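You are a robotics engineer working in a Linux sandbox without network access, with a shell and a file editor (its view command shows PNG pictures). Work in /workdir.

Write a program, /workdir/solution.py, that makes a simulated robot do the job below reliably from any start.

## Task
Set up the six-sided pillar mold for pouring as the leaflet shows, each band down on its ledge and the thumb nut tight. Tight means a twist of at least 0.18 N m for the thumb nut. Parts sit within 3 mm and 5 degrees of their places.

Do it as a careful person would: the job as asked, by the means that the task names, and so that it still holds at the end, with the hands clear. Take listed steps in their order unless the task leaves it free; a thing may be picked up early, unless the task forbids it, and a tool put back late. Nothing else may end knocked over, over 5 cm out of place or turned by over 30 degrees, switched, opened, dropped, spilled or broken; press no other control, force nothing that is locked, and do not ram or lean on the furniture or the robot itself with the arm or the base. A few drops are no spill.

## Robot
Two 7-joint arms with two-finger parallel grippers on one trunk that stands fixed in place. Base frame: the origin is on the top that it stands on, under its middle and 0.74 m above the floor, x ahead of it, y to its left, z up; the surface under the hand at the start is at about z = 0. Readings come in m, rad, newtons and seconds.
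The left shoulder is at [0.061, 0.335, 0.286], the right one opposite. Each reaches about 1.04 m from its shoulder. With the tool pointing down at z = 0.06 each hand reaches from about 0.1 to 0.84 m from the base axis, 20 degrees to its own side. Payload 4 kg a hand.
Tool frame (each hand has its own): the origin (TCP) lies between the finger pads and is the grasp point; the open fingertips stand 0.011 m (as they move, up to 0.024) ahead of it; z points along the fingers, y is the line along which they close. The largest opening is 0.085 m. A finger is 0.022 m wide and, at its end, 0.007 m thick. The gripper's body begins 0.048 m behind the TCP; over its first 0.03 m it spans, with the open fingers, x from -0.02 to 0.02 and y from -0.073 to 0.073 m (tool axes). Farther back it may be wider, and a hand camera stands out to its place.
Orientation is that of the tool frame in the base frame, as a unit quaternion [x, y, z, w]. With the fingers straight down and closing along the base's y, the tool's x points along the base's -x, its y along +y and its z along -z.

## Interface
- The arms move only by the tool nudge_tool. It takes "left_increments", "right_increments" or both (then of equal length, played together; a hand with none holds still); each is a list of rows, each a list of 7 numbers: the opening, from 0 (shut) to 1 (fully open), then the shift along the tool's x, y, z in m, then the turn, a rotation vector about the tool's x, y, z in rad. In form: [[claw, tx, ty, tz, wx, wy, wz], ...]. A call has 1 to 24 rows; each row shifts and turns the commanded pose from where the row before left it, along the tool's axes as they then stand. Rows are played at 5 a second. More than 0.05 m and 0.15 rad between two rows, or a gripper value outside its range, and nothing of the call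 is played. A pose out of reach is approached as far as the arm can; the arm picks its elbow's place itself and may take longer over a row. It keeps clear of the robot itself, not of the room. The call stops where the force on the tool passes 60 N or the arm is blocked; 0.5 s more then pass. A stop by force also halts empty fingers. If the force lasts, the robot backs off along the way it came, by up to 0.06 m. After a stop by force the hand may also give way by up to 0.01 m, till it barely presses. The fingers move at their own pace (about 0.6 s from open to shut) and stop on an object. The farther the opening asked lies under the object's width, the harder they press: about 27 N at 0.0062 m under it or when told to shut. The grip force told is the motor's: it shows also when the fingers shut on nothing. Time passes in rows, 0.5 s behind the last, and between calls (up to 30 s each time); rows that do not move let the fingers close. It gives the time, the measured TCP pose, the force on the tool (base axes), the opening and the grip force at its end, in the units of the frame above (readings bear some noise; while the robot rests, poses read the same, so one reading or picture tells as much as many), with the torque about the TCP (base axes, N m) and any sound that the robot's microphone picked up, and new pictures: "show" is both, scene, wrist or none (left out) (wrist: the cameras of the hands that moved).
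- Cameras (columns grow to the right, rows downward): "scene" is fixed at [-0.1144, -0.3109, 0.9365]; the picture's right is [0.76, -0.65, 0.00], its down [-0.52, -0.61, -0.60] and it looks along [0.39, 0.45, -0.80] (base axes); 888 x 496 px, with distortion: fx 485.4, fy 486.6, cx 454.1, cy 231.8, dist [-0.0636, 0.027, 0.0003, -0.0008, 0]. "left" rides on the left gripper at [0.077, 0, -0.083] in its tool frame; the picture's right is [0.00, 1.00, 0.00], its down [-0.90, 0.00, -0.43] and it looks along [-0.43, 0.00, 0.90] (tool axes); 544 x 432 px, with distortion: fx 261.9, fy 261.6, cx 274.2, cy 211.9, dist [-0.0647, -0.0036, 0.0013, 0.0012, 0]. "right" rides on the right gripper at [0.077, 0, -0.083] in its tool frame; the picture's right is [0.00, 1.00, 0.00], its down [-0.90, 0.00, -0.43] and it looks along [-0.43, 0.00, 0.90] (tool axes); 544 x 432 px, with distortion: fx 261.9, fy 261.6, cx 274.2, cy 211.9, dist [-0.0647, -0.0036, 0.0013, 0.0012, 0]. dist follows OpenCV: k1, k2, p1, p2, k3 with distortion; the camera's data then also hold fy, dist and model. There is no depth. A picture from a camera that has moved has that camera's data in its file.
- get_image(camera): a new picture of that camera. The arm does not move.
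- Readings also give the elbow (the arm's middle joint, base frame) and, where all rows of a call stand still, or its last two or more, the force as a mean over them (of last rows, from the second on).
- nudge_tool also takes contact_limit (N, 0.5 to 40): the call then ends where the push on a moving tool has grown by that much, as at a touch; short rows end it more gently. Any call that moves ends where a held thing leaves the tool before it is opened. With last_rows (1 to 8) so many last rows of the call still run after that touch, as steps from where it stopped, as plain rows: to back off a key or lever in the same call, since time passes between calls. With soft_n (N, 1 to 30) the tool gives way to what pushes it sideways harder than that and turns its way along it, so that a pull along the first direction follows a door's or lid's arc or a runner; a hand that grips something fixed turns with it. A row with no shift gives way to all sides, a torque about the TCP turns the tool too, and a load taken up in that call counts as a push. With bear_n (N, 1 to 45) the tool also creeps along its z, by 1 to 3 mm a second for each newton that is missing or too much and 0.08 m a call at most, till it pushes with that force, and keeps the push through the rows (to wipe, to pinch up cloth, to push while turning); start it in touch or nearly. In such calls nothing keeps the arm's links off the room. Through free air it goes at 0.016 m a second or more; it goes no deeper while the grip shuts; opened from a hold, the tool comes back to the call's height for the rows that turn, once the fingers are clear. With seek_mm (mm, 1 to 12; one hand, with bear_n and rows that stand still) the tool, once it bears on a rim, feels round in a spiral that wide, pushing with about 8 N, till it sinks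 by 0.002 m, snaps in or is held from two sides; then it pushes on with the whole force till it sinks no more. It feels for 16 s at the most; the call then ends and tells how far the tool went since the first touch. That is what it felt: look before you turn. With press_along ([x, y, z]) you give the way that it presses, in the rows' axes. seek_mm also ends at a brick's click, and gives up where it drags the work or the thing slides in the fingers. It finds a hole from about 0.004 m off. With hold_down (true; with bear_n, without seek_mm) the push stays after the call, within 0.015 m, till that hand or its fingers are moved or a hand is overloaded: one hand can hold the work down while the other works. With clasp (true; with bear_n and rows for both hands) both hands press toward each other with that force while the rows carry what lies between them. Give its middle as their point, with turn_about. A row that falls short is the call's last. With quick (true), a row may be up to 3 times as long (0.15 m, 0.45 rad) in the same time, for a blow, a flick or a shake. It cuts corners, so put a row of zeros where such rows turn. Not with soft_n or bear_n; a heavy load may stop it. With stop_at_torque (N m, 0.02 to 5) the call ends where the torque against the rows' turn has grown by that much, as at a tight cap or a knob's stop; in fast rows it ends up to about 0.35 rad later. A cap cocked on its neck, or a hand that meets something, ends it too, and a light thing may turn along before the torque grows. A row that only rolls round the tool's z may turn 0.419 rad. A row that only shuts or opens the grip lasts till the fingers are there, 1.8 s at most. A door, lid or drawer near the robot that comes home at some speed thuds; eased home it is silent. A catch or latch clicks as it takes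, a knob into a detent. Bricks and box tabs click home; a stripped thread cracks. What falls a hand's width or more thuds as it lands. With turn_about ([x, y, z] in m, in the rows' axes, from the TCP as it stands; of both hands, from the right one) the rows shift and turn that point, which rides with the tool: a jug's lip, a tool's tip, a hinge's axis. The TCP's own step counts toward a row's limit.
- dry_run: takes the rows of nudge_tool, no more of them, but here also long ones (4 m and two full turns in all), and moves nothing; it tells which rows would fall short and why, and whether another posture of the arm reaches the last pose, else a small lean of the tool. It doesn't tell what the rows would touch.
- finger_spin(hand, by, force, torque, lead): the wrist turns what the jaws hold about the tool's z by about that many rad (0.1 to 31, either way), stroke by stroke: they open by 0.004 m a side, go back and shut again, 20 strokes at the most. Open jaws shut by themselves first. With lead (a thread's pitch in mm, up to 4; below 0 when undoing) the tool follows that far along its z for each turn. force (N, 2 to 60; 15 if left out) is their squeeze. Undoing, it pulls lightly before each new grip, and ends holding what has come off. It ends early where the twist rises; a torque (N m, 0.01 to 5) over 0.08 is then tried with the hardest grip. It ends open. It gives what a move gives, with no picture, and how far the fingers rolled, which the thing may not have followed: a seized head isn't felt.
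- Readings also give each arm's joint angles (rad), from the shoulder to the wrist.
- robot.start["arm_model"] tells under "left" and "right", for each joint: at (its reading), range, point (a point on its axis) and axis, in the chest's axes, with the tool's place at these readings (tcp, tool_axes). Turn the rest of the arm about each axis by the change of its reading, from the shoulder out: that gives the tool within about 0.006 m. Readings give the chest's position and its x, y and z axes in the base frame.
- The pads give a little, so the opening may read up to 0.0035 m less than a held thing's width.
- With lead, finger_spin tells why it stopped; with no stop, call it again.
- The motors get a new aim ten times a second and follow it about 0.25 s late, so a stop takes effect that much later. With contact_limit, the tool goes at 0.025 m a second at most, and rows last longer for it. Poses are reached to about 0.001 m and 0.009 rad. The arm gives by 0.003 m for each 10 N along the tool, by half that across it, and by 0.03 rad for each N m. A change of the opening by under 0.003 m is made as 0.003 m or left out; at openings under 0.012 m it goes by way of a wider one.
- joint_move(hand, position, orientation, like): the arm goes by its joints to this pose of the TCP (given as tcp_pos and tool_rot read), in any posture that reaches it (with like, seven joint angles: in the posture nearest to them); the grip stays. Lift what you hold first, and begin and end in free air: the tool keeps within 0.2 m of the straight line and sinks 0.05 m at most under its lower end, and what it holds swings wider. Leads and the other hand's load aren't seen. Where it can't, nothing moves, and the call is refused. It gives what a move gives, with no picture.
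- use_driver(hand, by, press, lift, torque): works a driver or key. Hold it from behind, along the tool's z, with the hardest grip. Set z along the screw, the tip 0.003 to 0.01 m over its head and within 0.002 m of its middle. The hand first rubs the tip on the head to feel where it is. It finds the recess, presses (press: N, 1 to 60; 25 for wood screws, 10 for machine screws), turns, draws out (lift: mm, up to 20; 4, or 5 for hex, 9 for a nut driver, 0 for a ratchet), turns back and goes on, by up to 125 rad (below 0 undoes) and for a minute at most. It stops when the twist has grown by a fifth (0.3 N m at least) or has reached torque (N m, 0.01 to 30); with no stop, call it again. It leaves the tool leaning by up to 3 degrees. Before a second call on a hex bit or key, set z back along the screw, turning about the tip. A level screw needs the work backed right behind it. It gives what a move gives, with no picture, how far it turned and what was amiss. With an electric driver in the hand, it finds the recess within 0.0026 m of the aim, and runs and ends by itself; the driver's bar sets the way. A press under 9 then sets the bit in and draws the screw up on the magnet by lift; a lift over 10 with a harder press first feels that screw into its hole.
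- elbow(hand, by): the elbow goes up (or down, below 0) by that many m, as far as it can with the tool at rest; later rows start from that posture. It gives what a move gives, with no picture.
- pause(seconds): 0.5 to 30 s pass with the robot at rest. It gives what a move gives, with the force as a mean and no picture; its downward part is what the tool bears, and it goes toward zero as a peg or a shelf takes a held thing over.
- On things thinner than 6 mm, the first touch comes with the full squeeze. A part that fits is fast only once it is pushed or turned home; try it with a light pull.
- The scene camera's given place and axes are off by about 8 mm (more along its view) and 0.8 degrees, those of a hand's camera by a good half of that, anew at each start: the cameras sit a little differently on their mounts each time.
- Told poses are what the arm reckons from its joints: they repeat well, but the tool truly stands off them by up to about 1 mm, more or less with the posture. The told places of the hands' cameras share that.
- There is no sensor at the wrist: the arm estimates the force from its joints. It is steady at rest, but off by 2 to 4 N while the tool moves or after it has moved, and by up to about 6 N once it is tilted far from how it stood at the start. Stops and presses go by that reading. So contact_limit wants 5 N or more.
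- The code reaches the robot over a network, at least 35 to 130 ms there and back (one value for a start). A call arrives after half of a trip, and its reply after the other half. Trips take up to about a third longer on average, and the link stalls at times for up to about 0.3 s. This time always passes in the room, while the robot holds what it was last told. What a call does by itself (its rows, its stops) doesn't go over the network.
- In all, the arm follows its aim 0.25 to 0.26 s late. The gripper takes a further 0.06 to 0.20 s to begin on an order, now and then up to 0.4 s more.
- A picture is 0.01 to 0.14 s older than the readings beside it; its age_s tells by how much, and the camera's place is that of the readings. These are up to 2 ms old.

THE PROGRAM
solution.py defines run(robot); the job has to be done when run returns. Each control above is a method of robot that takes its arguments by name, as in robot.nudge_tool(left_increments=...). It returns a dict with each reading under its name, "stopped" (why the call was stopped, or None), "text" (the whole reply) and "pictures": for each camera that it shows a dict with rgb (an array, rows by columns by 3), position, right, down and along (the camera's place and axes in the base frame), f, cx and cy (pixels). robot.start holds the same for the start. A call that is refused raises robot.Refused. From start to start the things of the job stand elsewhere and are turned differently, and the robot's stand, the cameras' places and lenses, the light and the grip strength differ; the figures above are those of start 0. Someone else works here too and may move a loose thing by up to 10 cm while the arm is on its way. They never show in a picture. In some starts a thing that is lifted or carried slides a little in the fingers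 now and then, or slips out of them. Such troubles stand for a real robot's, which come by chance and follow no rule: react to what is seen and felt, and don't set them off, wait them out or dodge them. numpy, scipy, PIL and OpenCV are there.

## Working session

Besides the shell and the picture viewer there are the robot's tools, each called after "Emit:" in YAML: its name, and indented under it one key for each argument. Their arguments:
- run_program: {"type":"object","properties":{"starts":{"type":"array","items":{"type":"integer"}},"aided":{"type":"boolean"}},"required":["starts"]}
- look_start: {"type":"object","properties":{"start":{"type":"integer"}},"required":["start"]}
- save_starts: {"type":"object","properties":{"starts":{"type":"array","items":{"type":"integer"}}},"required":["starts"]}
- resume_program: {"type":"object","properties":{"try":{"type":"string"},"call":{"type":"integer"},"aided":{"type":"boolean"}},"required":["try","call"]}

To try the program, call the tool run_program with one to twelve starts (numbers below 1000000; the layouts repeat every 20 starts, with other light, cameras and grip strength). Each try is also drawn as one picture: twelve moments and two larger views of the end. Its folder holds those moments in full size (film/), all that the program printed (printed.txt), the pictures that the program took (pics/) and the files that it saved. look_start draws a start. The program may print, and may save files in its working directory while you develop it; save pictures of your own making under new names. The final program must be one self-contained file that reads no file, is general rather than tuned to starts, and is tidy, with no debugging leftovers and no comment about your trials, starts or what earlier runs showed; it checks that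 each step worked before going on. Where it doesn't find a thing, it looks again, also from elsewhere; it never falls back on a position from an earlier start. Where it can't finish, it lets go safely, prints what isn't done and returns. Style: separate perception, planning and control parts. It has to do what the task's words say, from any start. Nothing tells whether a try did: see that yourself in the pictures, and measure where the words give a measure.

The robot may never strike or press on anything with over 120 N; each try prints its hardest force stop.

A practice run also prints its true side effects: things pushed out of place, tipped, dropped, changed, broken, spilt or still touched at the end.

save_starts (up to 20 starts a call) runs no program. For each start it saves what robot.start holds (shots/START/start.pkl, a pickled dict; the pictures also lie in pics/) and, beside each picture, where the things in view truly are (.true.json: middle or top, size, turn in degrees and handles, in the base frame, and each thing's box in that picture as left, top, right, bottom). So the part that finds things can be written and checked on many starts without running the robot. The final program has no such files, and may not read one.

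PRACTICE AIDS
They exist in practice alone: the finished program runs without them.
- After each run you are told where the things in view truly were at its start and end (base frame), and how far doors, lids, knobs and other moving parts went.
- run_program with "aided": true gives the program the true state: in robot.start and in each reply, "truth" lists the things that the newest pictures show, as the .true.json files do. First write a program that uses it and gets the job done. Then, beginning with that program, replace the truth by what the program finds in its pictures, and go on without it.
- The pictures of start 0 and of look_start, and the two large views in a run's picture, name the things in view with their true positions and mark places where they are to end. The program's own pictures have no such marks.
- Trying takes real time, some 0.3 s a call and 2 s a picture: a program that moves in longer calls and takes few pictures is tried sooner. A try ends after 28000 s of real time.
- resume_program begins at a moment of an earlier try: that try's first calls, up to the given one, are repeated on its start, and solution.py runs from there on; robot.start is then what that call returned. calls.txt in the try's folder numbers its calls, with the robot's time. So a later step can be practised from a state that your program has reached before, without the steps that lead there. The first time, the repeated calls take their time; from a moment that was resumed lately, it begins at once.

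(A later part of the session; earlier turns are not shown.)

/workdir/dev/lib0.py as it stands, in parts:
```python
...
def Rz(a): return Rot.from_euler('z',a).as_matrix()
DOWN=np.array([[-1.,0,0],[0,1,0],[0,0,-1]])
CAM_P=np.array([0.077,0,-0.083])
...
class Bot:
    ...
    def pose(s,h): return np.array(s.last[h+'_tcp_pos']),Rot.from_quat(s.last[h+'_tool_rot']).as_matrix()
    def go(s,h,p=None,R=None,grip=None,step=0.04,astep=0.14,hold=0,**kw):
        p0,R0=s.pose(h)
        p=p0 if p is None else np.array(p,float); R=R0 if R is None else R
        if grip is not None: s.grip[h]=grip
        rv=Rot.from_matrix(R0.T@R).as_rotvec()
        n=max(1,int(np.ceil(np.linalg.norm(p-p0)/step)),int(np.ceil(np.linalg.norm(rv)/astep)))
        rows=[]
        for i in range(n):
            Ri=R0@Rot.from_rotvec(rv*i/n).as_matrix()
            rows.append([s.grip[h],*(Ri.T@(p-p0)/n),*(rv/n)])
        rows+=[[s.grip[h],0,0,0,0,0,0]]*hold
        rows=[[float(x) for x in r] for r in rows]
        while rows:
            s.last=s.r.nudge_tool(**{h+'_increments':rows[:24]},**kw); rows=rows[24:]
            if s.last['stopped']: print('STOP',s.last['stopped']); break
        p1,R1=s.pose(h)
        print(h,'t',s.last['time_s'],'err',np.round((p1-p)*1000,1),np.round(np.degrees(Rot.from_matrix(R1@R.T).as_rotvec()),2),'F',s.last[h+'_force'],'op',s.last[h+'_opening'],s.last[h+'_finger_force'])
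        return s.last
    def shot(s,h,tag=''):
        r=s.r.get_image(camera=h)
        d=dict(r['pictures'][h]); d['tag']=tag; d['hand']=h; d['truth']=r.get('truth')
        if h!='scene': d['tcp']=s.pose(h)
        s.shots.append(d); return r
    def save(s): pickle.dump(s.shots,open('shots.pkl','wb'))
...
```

```bash
cd /workdir; cat runs/004*/printed.txt
```

```text
left t 3.9 err [-1.2 -0.1  0.7] [-0.11 -0.11 -0.11] F [0.7, 0.1, -0.2] op 0.0851 0.1
right t 6.1 err [-0.5 -0.1  0. ] [-0.16 -0.05 -0.35] F [-0.1, -2.0, 0.1] op 0.0851 0.0
(0, 0, 0, 0, 0, 0) 6.8 [-0.2  0.5 -0.3] [ 0.05  0.1  -0.31] [0.1, -1.5, -0.3]
(0, 0, 0, 0, 0, 0) 7.5 [-0.2  0.5 -0.2] [ 0.05  0.1  -0.31] [0.1, -1.6, -0.2]
(0, 0, 0, 0, 0, 0) 8.3 [-0.2  0.5 -0.3] [ 0.05  0.1  -0.31] [0.1, -1.7, -0.3]
(0.0003, 0, 0, 0, 0, 0) 9.0 [-0.2  0.5 -0.3] [ 0.05  0.1  -0.31] [0.2, -1.7, -0.1]
(0.0003, 0, 0, 0, 0, 0) 9.8 [ 0.5  0.9 -0.3] [ 0.05  0.1  -0.31] [0.1, -2.2, -0.4]
(0.0003, 0, 0, 0, 0, 0) 10.5 [ 0.5  0.9 -0.2] [ 0.05  0.1  -0.31] [0.3, -2.2, -0.4]
(0.0003, 0, 0, 0, 0, 0) 11.2 [ 0.5  0.9 -0.2] [ 0.05  0.1  -0.31] [0.1, -2.2, -0.4]
(0.0003, 0, 0, 0, 0, 0) 12.0 [ 0.9  0.7 -0. ] [ 0.05  0.1  -0.31] [-1.1, -0.1, -0.9]
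(-0.0003, 0, 0, 0, 0, 0) 12.7 [ 0.9  0.8 -0. ] [ 0.05  0.1  -0.31] [-1.1, -0.1, -1.1]
(-0.0003, 0, 0, 0, 0, 0) 13.4 [ 0.9  0.8 -0. ] [ 0.05  0.1  -0.31] [-1.3, 0.2, -0.9]
(-0.0003, 0, 0, 0, 0, 0) 14.2 [ 1.   0.7 -0. ] [ 0.05  0.1  -0.31] [-1.1, -0.1, -0.9]
(-0.0003, 0, 0, 0, 0, 0) 14.9 [-0.4  0.7 -0.1] [ 0.05  0.1  -0.31] [-0.1, -1.0, -0.9]
(-0.0003, 0, 0, 0, 0, 0) 15.7 [-0.3  0.7 -0.1] [ 0.05  0.1  -0.31] [-0.2, -1.1, -0.9]
(0, 0.001, 0, 0, 0, 0) 16.4 [0.  2.  0.1] [ 0.05  0.1  -0.41] [-1.6, -0.5, 0.4]
(0, 0.001, 0, 0, 0, 0) 17.1 [-0.   3.1  0.2] [ 0.05  0.1  -0.31] [0.0, -1.8, -1.5]
(0, 0.001, 0, 0, 0, 0) 17.9 [-0.2  3.1  0.2] [ 0.05  0.1  -0.31] [-0.2, -1.6, -1.5]
(0, -0.001, 0, 0, 0, 0) 18.6 [-0.2  3.1  0.1] [ 0.05  0.1  -0.31] [-0.1, -1.7, -1.4]
(0, -0.001, 0, 0, 0, 0) 19.4 [-0.5  1.4  0.1] [ 0.05  0.1  -0.31] [0.9, -0.2, -0.3]
(0, -0.001, 0, 0, 0, 0) 20.1 [0.2 0.7 0.1] [ 0.05  0.1  -0.31] [-0.2, -2.0, 0.3]
(0, 0, 0.001, 0, 0, 0) 20.8 [0.1 0.9 1.3] [ 0.05  0.1  -0.31] [0.2, -1.0, 0.4]
(0, 0, 0.001, 0, 0, 0) 21.6 [0.1 0.6 2.3] [ 0.05  0.1  -0.31] [-1.0, -1.1, 0.3]
(0, 0, 0.001, 0, 0, 0) 22.3 [0.2 0.7 3.4] [ 0.05  0.1  -0.31] [0.1, -0.4, 0.2]
(0, 0, -0.001, 0, 0, 0) 23.0 [-0.1  0.7  2.3] [ 0.05  0.1  -0.31] [-0.6, -0.8, -1.7]
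(0, 0, -0.001, 0, 0, 0) 23.8 [-0.   0.8  1.3] [ 0.05  0.1  -0.31] [-0.3, -1.2, -1.8]
(0, 0, -0.001, 0, 0, 0) 24.5 [-0.1  0.7  0.2] [ 0.05  0.1  -0.31] [-0.3, -1.2, -1.4]
(0, 0, 0, 0.003, 0, 0) 25.2 [0.  0.7 0.3] [ 0.05  0.1  -0.31] [-0.5, -1.1, -1.4]
(0, 0, 0, 0.003, 0, 0) 26.0 [-0.1  0.7  0.3] [ 0.05  0.1  -0.31] [-0.3, -1.1, -1.4]
(0, 0, 0, 0.003, 0, 0) 26.7 [-0.1  0.7  0.3] [ 0.05  0.1  -0.31] [-0.3, -1.1, -1.6]
(0, 0, 0, 0.003, 0, 0) 27.5 [0.5 0.8 0.3] [ 0.57  0.08 -0.41] [-1.1, -1.7, -0.1]
(0, 0, 0, -0.003, 0, 0) 28.2 [0.  0.7 0.3] [ 0.57  0.08 -0.41] [-1.4, -1.9, -0.2]
(0, 0, 0, -0.003, 0, 0) 28.9 [0.  0.7 0.4] [ 0.57  0.08 -0.41] [-1.1, -1.9, -0.3]
(0, 0, 0, -0.003, 0, 0) 29.7 [-0.8  0.8  0.3] [ 0.05  0.1  -0.41] [-0.6, -1.8, -0.6]
(0, 0, 0, -0.003, 0, 0) 30.4 [-0.4  0.8  0.3] [ 0.05  0.1  -0.41] [-1.5, -1.6, -0.8]
(0, 0, 0, 0, 0.003, 0) 31.2 [-0.4  0.8  0.3] [ 0.05  0.1  -0.41] [-1.4, -1.7, -0.8]
(0, 0, 0, 0, 0.003, 0) 31.9 [-0.4  0.7  0.4] [-0.29  0.42 -0.41] [-0.4, -0.1, -1.0]
(0, 0, 0, 0, 0.003, 0) 32.6 [-0.4  0.8  0.3] [-0.29  0.42 -0.41] [-0.5, 0.1, -0.8]
(0, 0, 0, 0, 0.003, 0) 33.4 [-0.4  0.8  0.4] [-0.29  0.42 -0.41] [-0.2, 0.1, -0.8]
(0, 0, 0, 0, -0.003, 0) 34.1 [-0.4  0.8  0.4] [-0.29  0.42 -0.41] [-0.3, -0.1, -0.7]
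(0, 0, 0, 0, -0.003, 0) 34.9 [-0.4  0.8  0.4] [-0.29  0.42 -0.41] [-0.3, 0.0, -0.9]
(0, 0, 0, 0, -0.003, 0) 35.6 [-0.4  0.8  0.4] [-0.29  0.42 -0.41] [-0.5, 0.1, -0.7]
(0, 0, 0, 0, -0.003, 0) 36.3 [-0.7  0.7  0.3] [ 0.05  0.1  -0.41] [-1.3, -0.5, -0.5]
(0.02, 0, 0, 0, 0, 0) 37.1 [20.1  0.2  0.5] [ 0.1  -0.06 -0.41] [1.3, -0.9, -1.7]
(0, 0, 0, 0, 0, 0) 37.8 [19.7  0.4  0.6] [ 0.05  0.1  -0.41] [1.2, -0.9, -1.6]
(-0.02, 0, 0, 0, 0, 0) 38.5 [-0.6  0.7  0.4] [ 0.05  0.1  -0.41] [-0.9, -0.1, -2.7]
(0, 0, 0, 0, 0, 0) 39.3 [-0.2  0.6  0.4] [ 0.05  0.1  -0.41] [-1.1, 0.2, -2.8]
(0.02, 0, 0, 0, 0, 0) 40.0 [19.5  0.5  0.4] [ 0.1  -0.06 -0.41] [1.1, -1.3, -2.4]
(0, 0, 0, 0, 0, 0) 40.8 [19.6  0.5  0.4] [ 0.05  0.1  -0.41] [1.3, -1.4, -2.8]
(-0.02, 0, 0, 0, 0, 0) 41.5 [-0.5  0.5 -0.7] [ 0.05  0.1  -0.41] [-2.1, 0.5, -1.0]
(0, 0, 0, 0, 0, 0) 42.2 [0.2 0.5 0.3] [ 0.05  0.1  -0.41] [-1.6, 0.2, -1.2]
(0.02, 0, 0, 0, 0, 0) 43.1 [19.9  0.6 -0.1] [ 0.1  -0.06 -0.41] [-0.3, -2.3, 0.3]
(0, 0, 0, 0, 0, 0) 43.8 [19.9  0.8 -0.1] [ 0.05  0.1  -0.41] [-0.7, -2.0, 0.3]
(-0.02, 0, 0, 0, 0, 0) 44.5 [-0.3  1.2  0.2] [ 0.05  0.1  -0.41] [-0.7, -0.7, -0.8]
(0, 0, 0, 0, 0, 0) 45.4 [-0.1  1.   0.1] [ 0.05  0.1  -0.41] [-0.5, -0.4, -1.3]
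(0, 0, 0.01, 0, 0, 0) 47.1 [ 0.4  0.7 49.9] [ 0.16  0.05 -0.41] [-1.3, -0.9, -0.2]
(0, 0, 0, 0, 0, 0) 48.2 [ 0.3  0.9 49.7] [ 0.05  0.1  -0.41] [-1.3, -1.0, -0.3]
(0, 0, -0.01, 0, 0, 0) 49.8 [-0.3  1.  -0.4] [-0.1   0.06 -0.41] [-0.8, -2.2, -1.2]
(0, 0, 0, 0, 0, 0) 50.9 [-0.2  0.8 -0.2] [ 0.05  0.1  -0.41] [-1.2, -2.4, -1.7]
(0, 0, 0.01, 0, 0, 0) 52.6 [ 0.5  0.6 50.3] [ 0.16  0.05 -0.41] [-0.9, -2.6, 0.2]
(0, 0, 0, 0, 0, 0) 53.7 [ 0.3  0.7 50. ] [ 0.05  0.1  -0.41] [-1.1, -2.7, 0.2]
(0, 0, -0.01, 0, 0, 0) 55.2 [-0.6  0.7 -0.2] [ 0.05  0.1  -0.41] [-1.5, 0.1, -1.5]
(0, 0, 0, 0, 0, 0) 56.4 [-0.3  0.6  0.1] [ 0.05  0.1  -0.41] [-1.5, 0.0, -1.4]
time_s: 56.4
left_tcp_pos: [0.2988, 0.4499, 0.3507]
left_tool_rot: [0.001, 1.0, 0.001, 0.0]
left_force: [0.5, 0.1, -0.1]
left_mean force: [0.58, 0.24, -0.18]
left_torque: [0.03, 0.01, 0.06]
left_opening: 0.0851
left_finger_force: 0.1
left_joint angles: [-1.649, 0.7, -2.094, 1.794, 0.6, 1.716, 2.674]
left_elbow: [0.0242, 0.5949, 0.6112]
right_tcp_pos: [0.3002, -0.2, 0.2499]
right_tool_rot: [0.479, 0.878, -0.001, 0.0]
right_force: [-1.5, 0.0, -1.4]
right_mean force: [-1.53, 0.01, -1.51]
right_torque: [-0.08, -0.21, 0.03]
right_opening: 0.0851
right_finger_force: 0.0
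right_joint angles: [-0.691, 0.047, -1.201, 2.042, 0.051, 1.086, 1.609]
right_elbow: [0.064, -0.346, 0.7059]
right joints allow a turn about the tool's z of: [4.712, -2.967]
chest position: [-0.0, 0.0001, 0.2859]
chest axes: [[1.0, 0.0, 0.0], [0.0, 1.0, 0.0], [0.0, 0.0, 1.0]]
{'stopped': None, 'text': 'right hand would fall short: row 4 (row 4: joint 4 at its end (1 is at the shoulder); short by 0.488 m and 0.0 rad; another posture of the arm reaches the last pose)', 'right hand would fall short': 'row 4 (row 4: joint 4 at its end (1 is at the shoulder); short by 0.488 m and 0.0 rad; another posture of the arm reaches the last pose)', 'truth': [{'name': 'mold foot', 'centre': [0.345, -0.025, 0.015], 'size': [0.143, 0.124, 0.03], 'yaw': -13.0, 'tilt': 0, 'foot_top_z': [0.0, 0.03]}, {'name': 'wick pin', 'centre': [0.366, 0.098, 0.064], 'size': [0.055, 0.047, 0.128], 'yaw': -164.0, 'tilt': 0, 'foot_top_z': [0.0, 0.128]}, {'name': 'mold seal', 'centre': [0.255, 0.104, 0.012], 'size': [0.055, 0.047, 0.024], 'yaw': -140.0, 'tilt': 0, 'foot_top_z': [0.0, 0.024]}, {'name': 'mold half', 'centre': [0.19, 0.003, 0.055], 'size': [0.066, 0.028, 0.11], 'yaw': 49.0, 'tilt': 0, 'foot_top_z': [0.0, 0.11]}, {'name': 'mold half', 'centre': [0.378, 0.349, 0.055], 'size': [0.066, 0.028, 0.11], 'yaw': 124.0, 'tilt': 0, 'foot_top_z': [0.0, 0.11]}, {'name': 'wide band', 'centre': [0.187, -0.182, 0.008], 'size': [0.068, 0.059, 0.016], 'yaw': 82.0, 'tilt': 0, 'foot_top_z': [0.0, 0.016]}, {'name': 'narrow band', 'centre': [0.412, -0.314, 0.008], 'size': [0.064, 0.055, 0.016], 'yaw': -99.0, 'tilt': 0, 'foot_top_z': [0.0, 0.016]}, {'name': 'centering cap', 'centre': [0.318, -0.172, 0.008], 'size': [0.065, 0.056, 0.015], 'yaw': -87.0, 'tilt': 0, 'foot_top_z': [0.0, 0.015]}, {'name': 'thumb nut', 'centre':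 [0.457, -0.221, 0.01], 'size': [0.028, 0.028, 0.02], 'yaw': -8.0, 'tilt': 0, 'foot_top_z': [0.0, 0.02]}, {'name': 'leaflet', 'centre': [0.592, 0.042, 0.133], 'size': [0.42, 0.193, 0.265], 'yaw': -88.0, 'tilt': 0, 'foot_top_z': [0.0, 0.265]}], 'pictures': {}}
{'stopped': None, 'text': 'every row is in reach', 'every row is in reach': '', 'truth': [{'name': 'mold foot', 'centre': [0.345, -0.025, 0.015], 'size': [0.143, 0.124, 0.03], 'yaw': -13.0, 'tilt': 0, 'foot_top_z': [0.0, 0.03]}, {'name': 'wick pin', 'centre': [0.366, 0.098, 0.064], 'size': [0.055, 0.047, 0.128], 'yaw': -164.0, 'tilt': 0, 'foot_top_z': [0.0, 0.128]}, {'name': 'mold seal', 'centre': [0.255, 0.104, 0.012], 'size': [0.055, 0.047, 0.024], 'yaw': -140.0, 'tilt': 0, 'foot_top_z': [0.0, 0.024]}, {'name': 'mold half', 'centre': [0.19, 0.003, 0.055], 'size': [0.066, 0.028, 0.11], 'yaw': 49.0, 'tilt': 0, 'foot_top_z': [0.0, 0.11]}, {'name': 'mold half', 'centre': [0.378, 0.349, 0.055], 'size': [0.066, 0.028, 0.11], 'yaw': 124.0, 'tilt': 0, 'foot_top_z': [0.0, 0.11]}, {'name': 'wide band', 'centre': [0.187, -0.182, 0.008], 'size': [0.068, 0.059, 0.016], 'yaw': 82.0, 'tilt': 0, 'foot_top_z': [0.0, 0.016]}, {'name': 'narrow band', 'centre': [0.412, -0.314, 0.008], 'size': [0.064, 0.055, 0.016], 'yaw': -99.0, 'tilt': 0, 'foot_top_z': [0.0, 0.016]}, {'name': 'centering cap', 'centre': [0.318, -0.172, 0.008], 'size': [0.065, 0.056, 0.015], 'yaw': -87.0, 'tilt': 0, 'foot_top_z': [0.0, 0.015]}, {'name': 'thumb nut', 'centre': [0.457, -0.221, 0.01], 'size': [0.028, 0.028, 0.02], 'yaw': -8.0, 'tilt': 0, 'foot_top_z': [0.0, 0.02]}, {'name': 'leaflet', 'centre': [0.592, 0.042, 0.133], 'size': [0.42, 0.193, 0.265], 'yaw': -88.0, 'tilt': 0, 'foot_top_z': [0.0, 0.265]}], 'pictures': {}}
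{'stopped': None, 'text': 'right hand would fall short: row 1 (row 1: joint 4 at its end (1 is at the shoulder); short by 0.117 m and 0.0 rad; no clear posture reaches the last pose from here)', 'right hand would fall short': 'row 1 (row 1: joint 4 at its end (1 is at the shoulder); short by 0.117 m and 0.0 rad; no clear posture reaches the last pose from here)', 'truth': [{'name': 'mold foot', 'centre': [0.345, -0.025, 0.015], 'size': [0.143, 0.124, 0.03], 'yaw': -13.0, 'tilt': 0, 'foot_top_z': [0.0, 0.03]}, {'name': 'wick pin', 'centre': [0.366, 0.098, 0.064], 'size': [0.055, 0.047, 0.128], 'yaw': -164.0, 'tilt': 0, 'foot_top_z': [0.0, 0.128]}, {'name': 'mold seal', 'centre': [0.255, 0.104, 0.012], 'size': [0.055, 0.047, 0.024], 'yaw': -140.0, 'tilt': 0, 'foot_top_z': [0.0, 0.024]}, {'name': 'mold half', 'centre': [0.19, 0.003, 0.055], 'size': [0.066, 0.028, 0.11], 'yaw': 49.0, 'tilt': 0, 'foot_top_z': [0.0, 0.11]}, {'name': 'mold half', 'centre': [0.378, 0.349, 0.055], 'size': [0.066, 0.028, 0.11], 'yaw': 124.0, 'tilt': 0, 'foot_top_z': [0.0, 0.11]}, {'name': 'wide band', 'centre': [0.187, -0.182, 0.008], 'size': [0.068, 0.059, 0.016], 'yaw': 82.0, 'tilt': 0, 'foot_top_z': [0.0, 0.016]}, {'name': 'narrow band', 'centre': [0.412, -0.314, 0.008], 'size': [0.064, 0.055, 0.016], 'yaw': -99.0, 'tilt': 0, 'foot_top_z': [0.0, 0.016]}, {'name': 'centering cap', 'centre': [0.318, -0.172, 0.008], 'size': [0.065, 0.056, 0.015], 'yaw': -87.0, 'tilt': 0, 'foot_top_z': [0.0, 0.015]}, {'name': 'thumb nut', 'centre': [0.457, -0.221, 0.01], 'size': [0.028, 0.028, 0.02], 'yaw': -8.0, 'tilt': 0, 'foot_top_z': [0.0, 0.02]}, {'name': 'leaflet', 'centre': [0.592, 0.042, 0.133], 'size': [0.42, 0.193, 0.265], 'yaw': -88.0, 'tilt': 0, 'foot_top_z': [0.0, 0.265]}], 'pictures': {}}
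```

```bash
cd /workdir; python3 - <<'E'
s=open('dev/lib0.py').read()
s=s.replace("p0,R0=s.pose(h)\n        p=p0","p0,R0=s.cmd[h]\n        p=p0")
s=s.replace("        p1,R1=s.pose(h)\n","        p1,R1=s.pose(h)\n        s.cmd[h]=(p,R) if (not s.last['stopped'] and np.linalg.norm(p1-p)<0.008) else (p1,R1)\n")
s=s.replace("if h!='scene': d['tcp']=s.pose(h)","d['tcps']={k:s.pose(k) for k in s.grip}; d['open']={k:s.last[k+'_opening'] for k in s.grip}")
open('dev/lib0.py','w').write(s)
E
cat dev/lib0.py > solution.py; cat >> solution.py <<'E'
def frame(z,x):
    z=np.array(z,float); z/=np.linalg.norm(z); x=np.array(x,float); x-=z*(x@z); x/=np.linalg.norm(x)
    return np.array([x,np.cross(z,x),z]).T
def run(robot):
    b=Bot(robot)
    T=robot.start['truth']
    g=lambda n:[t for t in T if t['name']==n]
    h='right'
    S=np.array([0.42,-0.03,0.42])
    RL=frame([0,-1,0],[0,0,1])
    def left_cam(c,R=RL): b.go('left',np.array(c)-R@CAM_P,R)
    b.go('left',[0.42,0.3,0.36])
    b.go('left',[0.42,0.3,0.36],Rz(np.radians(-90))@DOWN)
    r=robot.joint_move(hand='left',position=[0.42,0.25,0.36],orientation=list(Rot.from_matrix(RL).as_quat())); b.last=r; b.cmd['left']=b.pose('left'); print(r['left_joint angles'])
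    for name,z,under,side in [('mold seal',0.018,0.018,0),('narrow band',0.016,0.016,0),('centering cap',0.016,0.016,0),('thumb nut',0.019,0.019,0),('mold half',0.105,0.105,1),('wick pin',0.105,0.105,1),('wide band',0.016,0.016,0)]:
        t=min(g(name),key=lambda t:t['centre'][1]); c=np.array(t['centre']); c[2]=z
        yaw=np.radians(t['yaw'])
        phi=np.arctan2(c[1]+0.33,c[0]-0.06)
        if name=='mold half':
            c+=Rz(yaw)@[0,0.0085,0]; cands=[yaw,yaw+np.pi]
        else: cands=[yaw+k*np.pi/3 for k in range(6)]
        want=phi+(np.radians(60) if name=='mold seal' else np.radians(-60) if name in('centering cap','wide band') else 0)
        az=min(cands,key=lambda a:abs(np.angle(np.exp(1j*(a-want)))))
        R=frame([0,0,-1],[np.cos(az),np.sin(az),0])
        b.go(h,None,frame([0,0,-1],[0,1,0]) if name=='mold seal' else None)
        b.go(h,[c[0],c[1],0.26],R,grip=0.4 if side else 1.0)
        b.go(h,c+[0,0,0.05]); b.go(h,c,step=0.015); b.shot(h,name+' pre')
        b.go(h,grip=0,hold=2); b.shot(h,name+' grip')
        b.go(h,[c[0],c[1],0.28]); b.shot(h,name+' held')
        Rd=frame([0,0,-1],[1,0,0])
        b.go(h,S,Rd)
        if side:
            left_cam(S+[0,0.115,-0.02]); b.shot('left',name+' side')
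            left_cam(S+[0,0.115,0.01]); b.shot('left',name+' side')
            left_cam(S+[0,0.115,-0.08]); b.shot('left',name+' side')
            b.go(h,S,frame([0,0,-1],[0,-1,0])); b.shot('left',name+' side')
            left_cam(S+[0,0.115,-0.02]); b.shot('left',name+' side')
            b.go(h,S,Rd)
        else:
            b.go(h,S,frame([0,0,-1],[0,-1,0]))
            left_cam(S+[0,0.08,-0.012]); b.shot('left',name+' side')
            left_cam(S+[0,0.08,-0.05]); b.shot('left',name+' side')
            left_cam(S+[0,0.2,-0.05])
            b.go(h,S,Rd)
        left_cam(S+[0,0.28,0])
        b.go(h,S,frame([0,0,-1],[0,1,0]))
        b.go(h,S,frame([0,1,0],[0,0,1]))
        left_cam(S+[0,under+0.06,0]); b.shot('left',name+' under')
        left_cam(S+[0.03,under+0.06,0]); b.shot('left',name+' under')
        left_cam(S+[0,0.3,0])
        b.go(h,S,frame([0,0,-1],[0,1,0]))
        b.go(h,[c[0],c[1],0.28],R)
        b.go(h,c+[0,0,0.02]); b.go(h,c+[0,0,0.0005],step=0.01); b.go(h,grip=0.4 if side else 1.0,hold=2)
        b.go(h,[c[0],c[1],0.26])
        b.save()
E
```

```text
(no output)
```

Emit:
run_program:
  starts: [13]
  aided: true

```text
start 13: the program ran to its end; ended at 349 s after 228 calls; force stops 0; side effects: none; picture: runs/005_start13/film.png
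truly, at the start (base frame, m): mold foot middle [0.345, -0.025, 0.015], turned -13.0 degrees; wick pin middle [0.366, 0.098, 0.064], turned -164.0 degrees; mold seal middle [0.255, 0.104, 0.012], turned -140.0 degrees; mold half middle [0.19, 0.003, 0.055], turned 49.0 degrees; mold half middle [0.378, 0.349, 0.055], turned 124.0 degrees; wide band middle [0.187, -0.182, 0.008], turned 82.0 degrees; narrow band middle [0.412, -0.314, 0.008], turned -99.0 degrees; centering cap middle [0.318, -0.172, 0.008], turned -87.0 degrees; thumb nut middle [0.457, -0.221, 0.01], turned -8.0 degrees; leaflet middle [0.592, 0.042, 0.133], turned -88.0 degrees
truly, at the end (base frame, m): mold foot middle [0.345, -0.025, 0.015], turned -13.0 degrees; wick pin middle [0.368, 0.108, 0.064], turned -165.0 degrees; mold seal middle [0.255, 0.103, 0.012], turned -140.0 degrees; mold half middle [0.189, 0.004, 0.055], turned 49.0 degrees; mold half middle [0.378, 0.349, 0.055], turned 124.0 degrees; wide band middle [0.187, -0.182, 0.008], turned 82.0 degrees; narrow band middle [0.411, -0.317, 0.008], turned -99.0 degrees; centering cap middle [0.319, -0.17, 0.008], turned -87.0 degrees; thumb nut middle [0.412, -0.145, 0.01], turned -14.0 degrees; leaflet middle [0.592, 0.042, 0.133], turned -88.0 degrees
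d): the arm was blocked (hand on the other arm); the commanded pose is now the measured one
right t 292.2 err [ 2.6 11.  58.8] [ 5.16 -1.21 -0.15] F [0.8, -1.3, -1.1] op 0.0048 33.4
right t 294.3 err [-1.3  0.3  0.4] [-0.37 -0.3   0.4 ] F [-1.0, -1.5, 0.1] op 0.0048 34.0
right t 295.7 err [-0.9  0.6  0.5] [-0.37 -0.3   0.4 ] F [-2.1, 0.7, 0.2] op 0.034 0.1
right t 297.8 err [-1.4  1.8  0.1] [-0.35 -0.14  0.4 ] F [-1.9, -0.8, 0.3] op 0.034 0.0
right t 298.6 err [-1.5  1.8  0. ] [-0.35 -0.14  0.4 ] F [-2.0, -1.0, 0.3] op 0.034 0.2
right t 302.8 err [0.  0.5 1. ] [-0.22  0.07  0.44] F [-0.8, -2.0, -0.1] op 0.0851 0.2
right t 305.0 err [ 1.3  0.2 43.2] [-0.25 -0.03  0.44] F [-0.7, 0.4, -0.5] op 0.0851 0.1
right t 306.1 err [ 1.6  0.2 90.3] [ 0.07 -0.15  0.  ] F [-0.6, -1.8, -0.4] op 0.0851 0.1
right t 308.1 err [ 0.1  0.  -0.1] [0. 0. 0.] F [-0.8, -1.9, -0.4] op 0.0 26.2
right t 310.2 err [0.3 0.9 0. ] [0.25 0.03 0.  ] F [-0.8, -0.2, -1.7] op 0.0 26.3
right t 312.5 err [0.4 0.9 0.3] [-0.23 -0.11 -0.11] F [-1.2, -0.9, -1.6] op 0.0 26.2
right t 315.5 err [-0.3  0.9 -0.2] [-0.24 -0.08 -0.16] F [-0.9, -1.2, -1.0] op 0.0 26.2
left t 317.4 err [   3.1   14.3 -121.1] [12.52 -7.93 -0.46] F [-0.6, -2.1, -0.3] op 0.0851 0.0
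left t 318.9 err [ 1.1 -0.2  0.7] [ 0.46  0.11 -0.11] F [-1.4, -2.9, -1.4] op 0.0851 0.1
left t 320.2 err [0.4 0.1 1.2] [0.23 0.11 0.11] F [-1.3, -2.4, -0.3] op 0.0851 0.1
right t 323.1 err [0.2 0.8 0.3] [0.   0.   0.23] F [-0.9, -0.8, -1.5] op 0.0 26.4
left t 324.4 err [ 0.3 -0.1  1.1] [0.52 0.06 0.17] F [-1.1, -2.6, -2.2] op 0.0851 0.0
right t 327.4 err [0.4 1.  0.2] [-0.08 -0.08 -0.16] F [-0.8, -1.4, -0.5] op 0.0 26.5
right t 330.3 err [-0.1  1.   0.8] [-0.11  0.   -0.11] F [-3.1, -4.1, 0.0] op 0.0 26.5
left t 332.8 err [ 1.6 -0.3  0.5] [0.34 0.11 0.  ] F [-1.5, -0.7, -1.3] op 0.0851 0.1
left t 333.6 err [0.8 0.6 0.4] [ 0.34 -0.   -0.11] F [-1.2, -2.7, 0.0] op 0.0851 0.0
left t 336.1 err [ 1.  -1.3  1.2] [0.34 0.11 0.  ] F [-0.3, -3.7, -0.2] op 0.0851 0.1
right t 339.2 err [0.3 0.9 1. ] [-0.08  0.24 -0.08] F [0.1, -1.2, -0.7] op 0.0 26.3
right t 342.9 err [0. 1. 1.] [ 0.21 -0.44 -0.28] F [-0.7, -0.7, 0.3] op 0.0 26.5
right t 345.0 err [ 1.1  1.2 68.1] [-0.25 -0.03  0.08] F [-0.1, -1.3, -1.3] op 0.0 26.3
right t 345.8 err [ 1.2  2.  84.5] [0. 0. 0.] F [-1.9, -1.0, 1.5] op 0.0 26.3
right t 347.5 err [ 0.  -0.2 -0.1] [0. 0. 0.] F [-1.7, -1.1, 1.6] op 0.0851 0.0
right t 348.9 err [ 0.2  0.6 -0.1] [-0.04 -0.11  0.  ] F [-0.1, -0.5, -1.0] op 0.0851 0.0
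```

```bash
cd /workdir; grep -n -A1 -B1 STOP runs/005*/printed.txt | cut -c1-170; awk '{ if ($0 ~ /err/) print }' runs/005*/printed.txt | grep -v "op 0.085" | awk '{print $(NF-1), $NF}' | uniq -w6 | head -40 | tr '\n' ';'; python3 - <<'E'
import pickle,numpy as np,cv2
S=pickle.load(open('/workdir/runs/005_start13/shots.pkl','rb'))
print([(i,s['tag']) for i,s in enumerate(S)])
def g(i): 
    im=(255*(S[i]['rgb'][:,:,::-1]/255.)**0.7).astype(np.uint8)
    im=cv2.resize(im,None,fx=0.6,fy=0.6,interpolation=cv2.INTER_AREA)
    cv2.putText(im,str(i),(5,20),0,0.7,(0,255,255),2); return im
ims=[g(i) for i in range(len(S))]
while len(ims)%6: ims.append(ims[0]*0)
cv2.imwrite('view/p0.png',np.vstack([np.hstack(ims[i:i+6]) for i in range(0,min(len(ims),48),6)]))
E
```

```text
129-right t 258.8 err [ 0.2 -0.3 -1.1] [-0.14  0.18 -0.22] F [-0.6, -1.4, 0.0] op 0.0048 34.2
130:STOP stopped in row 5 (right hand): the arm was blocked (hand on the other arm); the commanded pose is now the measured one
131-right t 260.9 err [ -1.7  -9.9 -37.7] [-6.12  3.37 -0.08] F [-1.0, -0.7, -1.4] op 0.0048 33.8
--
146-right t 290.8 err [-0.6 -0.7 -1. ] [-0.05  0.25  0.03] F [-0.1, -0.9, -1.6] op 0.0048 33.5
147:STOP stopped in row 4 (left hand): the arm was blocked (hand on the other arm); the commanded pose is now the measured one
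148-right t 292.2 err [ 2.6 11.  58.8] [ 5.16 -1.21 -0.15] F [0.8, -1.3, -1.1] op 0.0048 33.4
0.0396 30.7;0.0392 29.3;0.0333 35.3;0.0337 35.6;0.0551 37.0;0.0559 36.4;0.0 29.0;0.0 28.8;0.0 29.0;0.0 28.8;0.0 29.5;0.0 28.7;0.0 29.6;0.0 28.8;0.0 29.1;0.0337 0.0;0.003 31.9;0.034 0.0;0.0048 34.2;0.034 0.1;0.0 26.2;[(0, 'mold seal pre'), (1, 'mold seal grip'), (2, 'mold seal held'), (3, 'mold seal side'), (4, 'mold seal side'), (5, 'mold seal under'), (6, 'mold seal under'), (7, 'narrow band pre'), (8, 'narrow band grip'), (9, 'narrow band held'), (10, 'narrow band side'), (11, 'narrow band side'), (12, 'narrow band under'), (13, 'narrow band under'), (14, 'centering cap pre'), (15, 'centering cap grip'), (16, 'centering cap held'), (17, 'centering cap side'), (18, 'centering cap side'), (19, 'centering cap under'), (20, 'centering cap under'), (21, 'thumb nut pre'), (22, 'thumb nut grip'), (23, 'thumb nut held'), (24, 'thumb nut side'), (25, 'thumb nut side'), (26, 'thumb nut under'), (27, 'thumb nut under'), (28, 'mold half pre'), (29, 'mold half grip'), (30, 'mold half held'), (31, 'mold half side'), (32, 'mold half side'), (33, 'mold half side'), (34, 'mold half side'), (35, 'mold half side'), (36, 'mold half under'), (37, 'mold half under'), (38, 'wick pin pre'), (39, 'wick pin grip'), (40, 'wick pin held'), (41, 'wick pin side'), (42, 'wick pin side'), (43, 'wick pin side'), (44, 'wick pin side'), (45, 'wick pin side'), (46, 'wick pin under'), (47, 'wick pin under'), (48, 'wide band pre'), (49, 'wide band grip'), (50, 'wide band held'), (51, 'wide band side'), (52, 'wide band side'), (53, 'wide band under'), (54, 'wide band under')]
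```

View /workdir/view/p0.png

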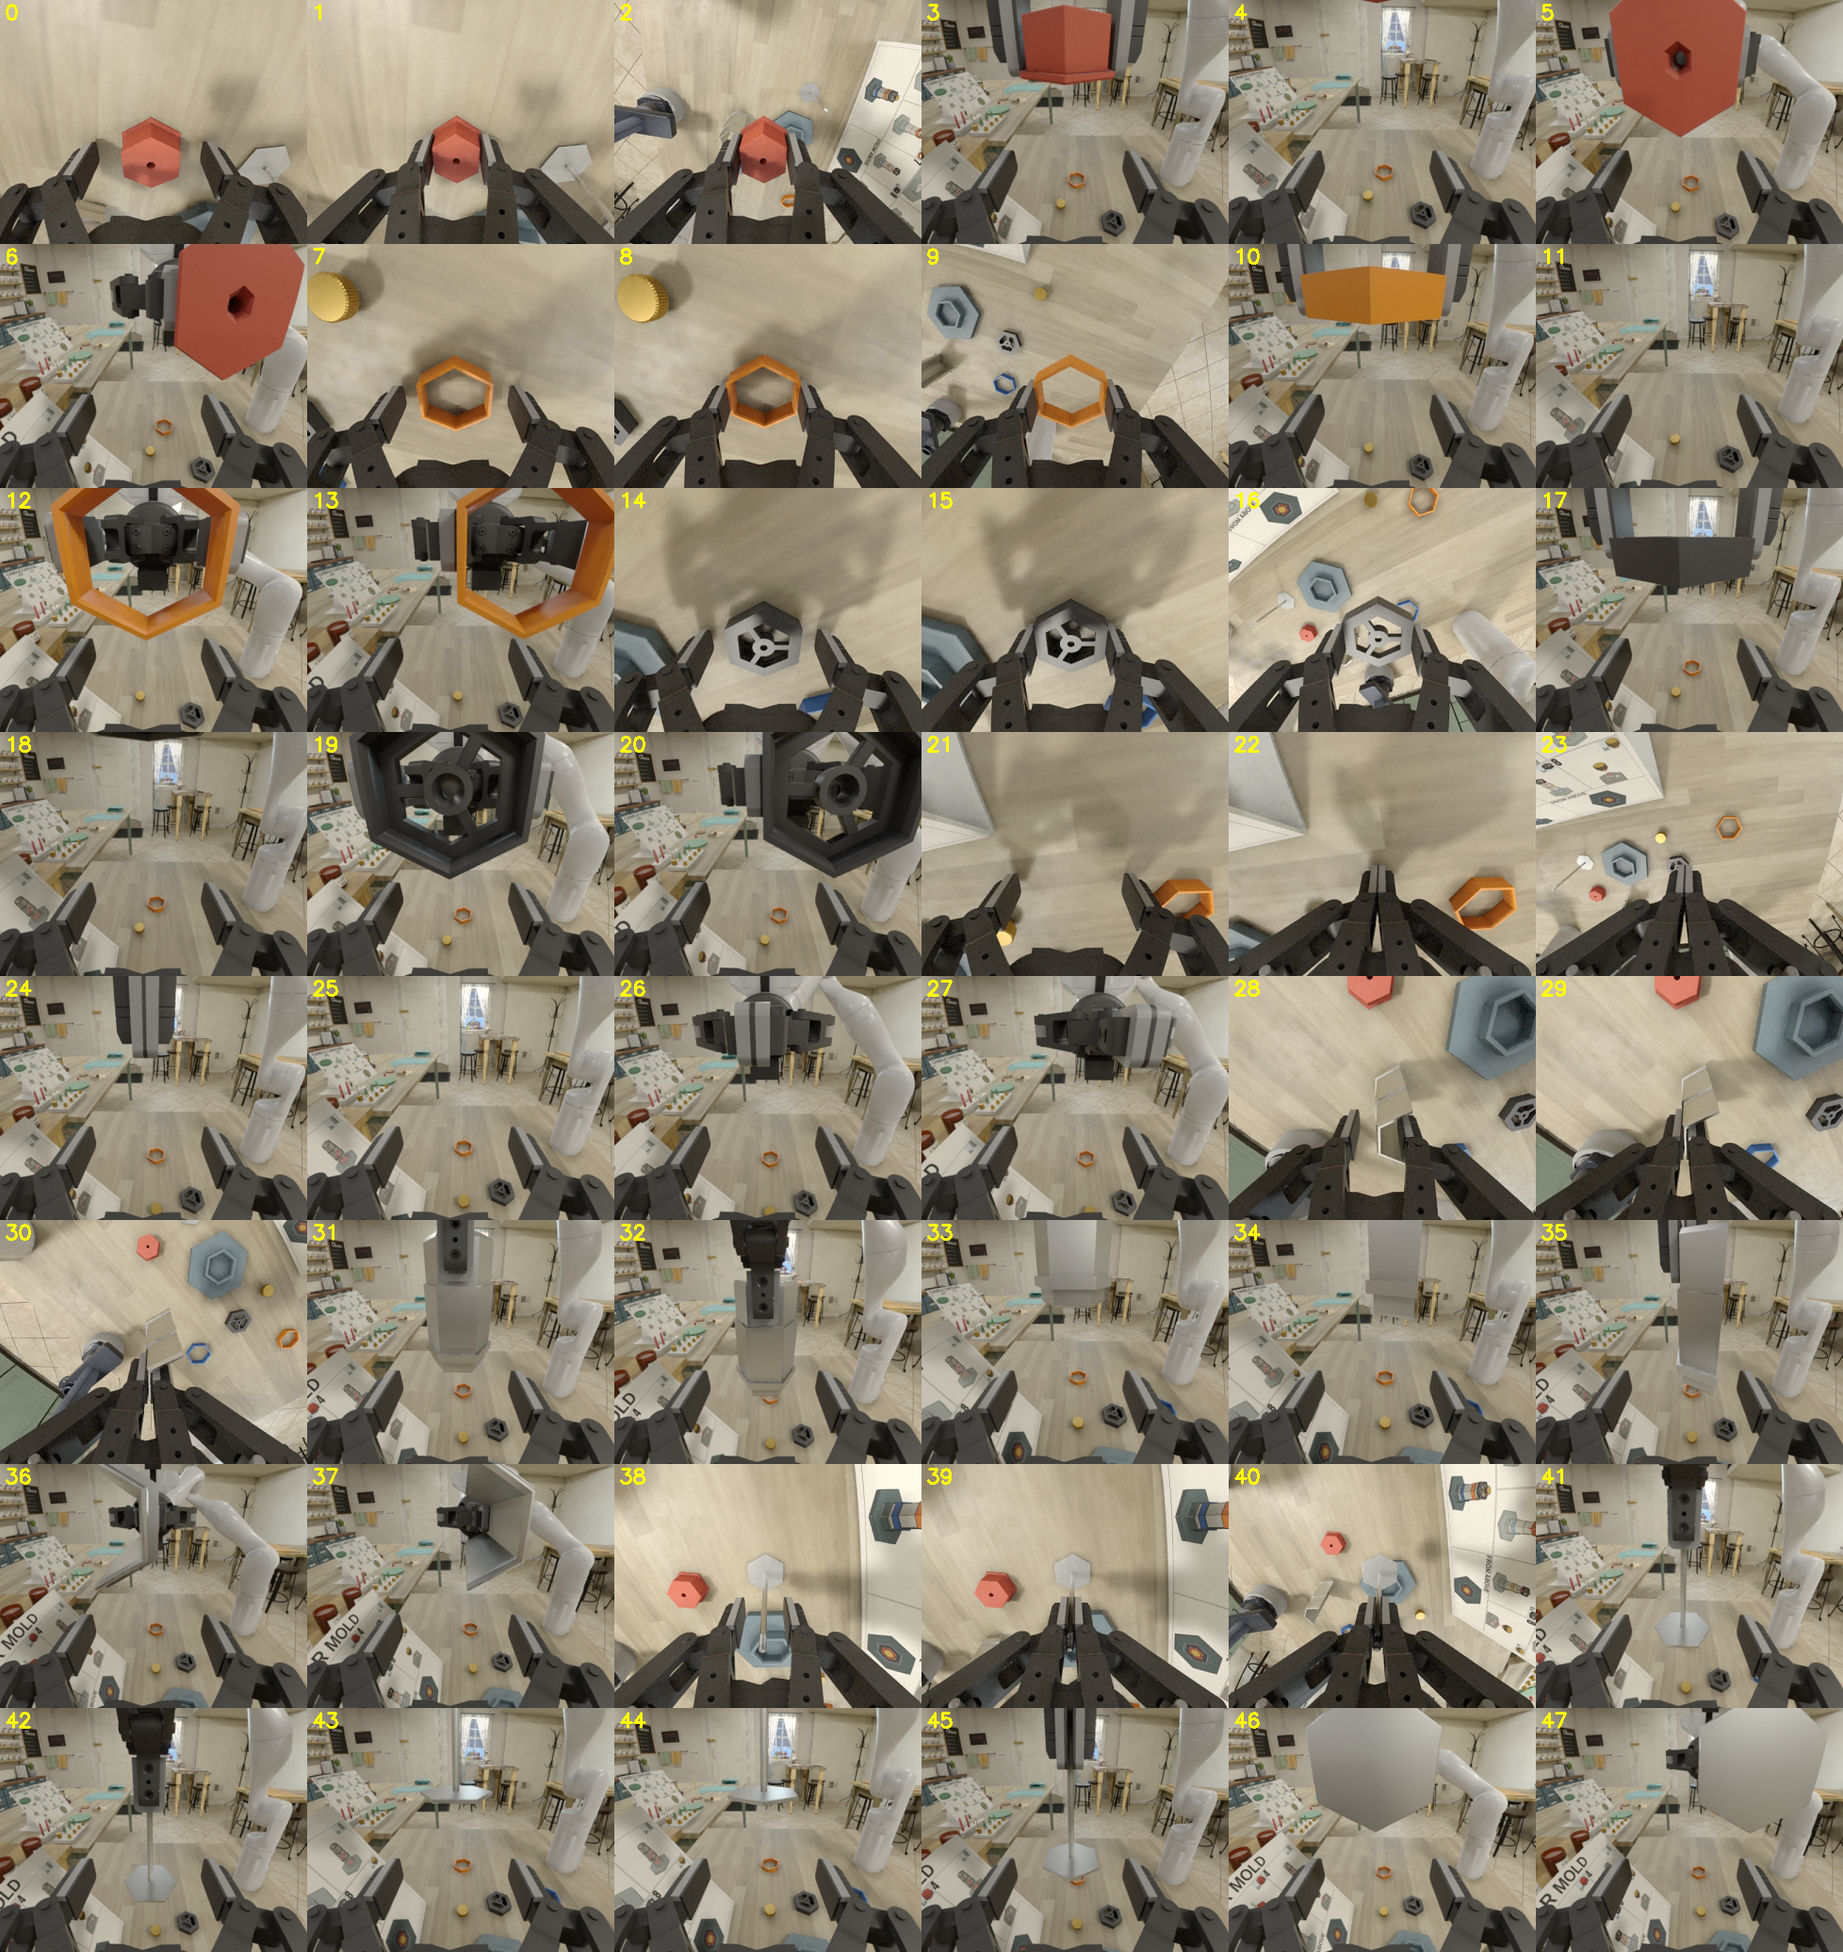

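```bash
cd /workdir; python3 - <<'E'
import pickle,numpy as np,cv2
S=pickle.load(open('/workdir/runs/005_start13/shots.pkl','rb'))
def g(i,x0=112,y0=0,gam=0.7): 
    im=(255*(S[i]['rgb'][:,:,::-1]/255.)**gam).astype(np.uint8)
    im=cv2.resize(im[y0:y0+300,x0:x0+320],None,fx=2,fy=2,interpolation=cv2.INTER_CUBIC)
    cv2.putText(im,str(i),(5,20),0,0.7,(0,255,255),2); return im
cv2.imwrite('view/p0.png',np.vstack([np.hstack([g(3),g(5),g(13,220)]),np.hstack([g(19,gam=0.45),g(20,220,gam=0.45),g(37,220)])]))
cv2.imwrite('view/p1.png',np.vstack([np.hstack([g(31),g(33),g(34)]),np.hstack([g(35,y0=20),g(36),g(43)])]))
E
```

```text
(no output)
```

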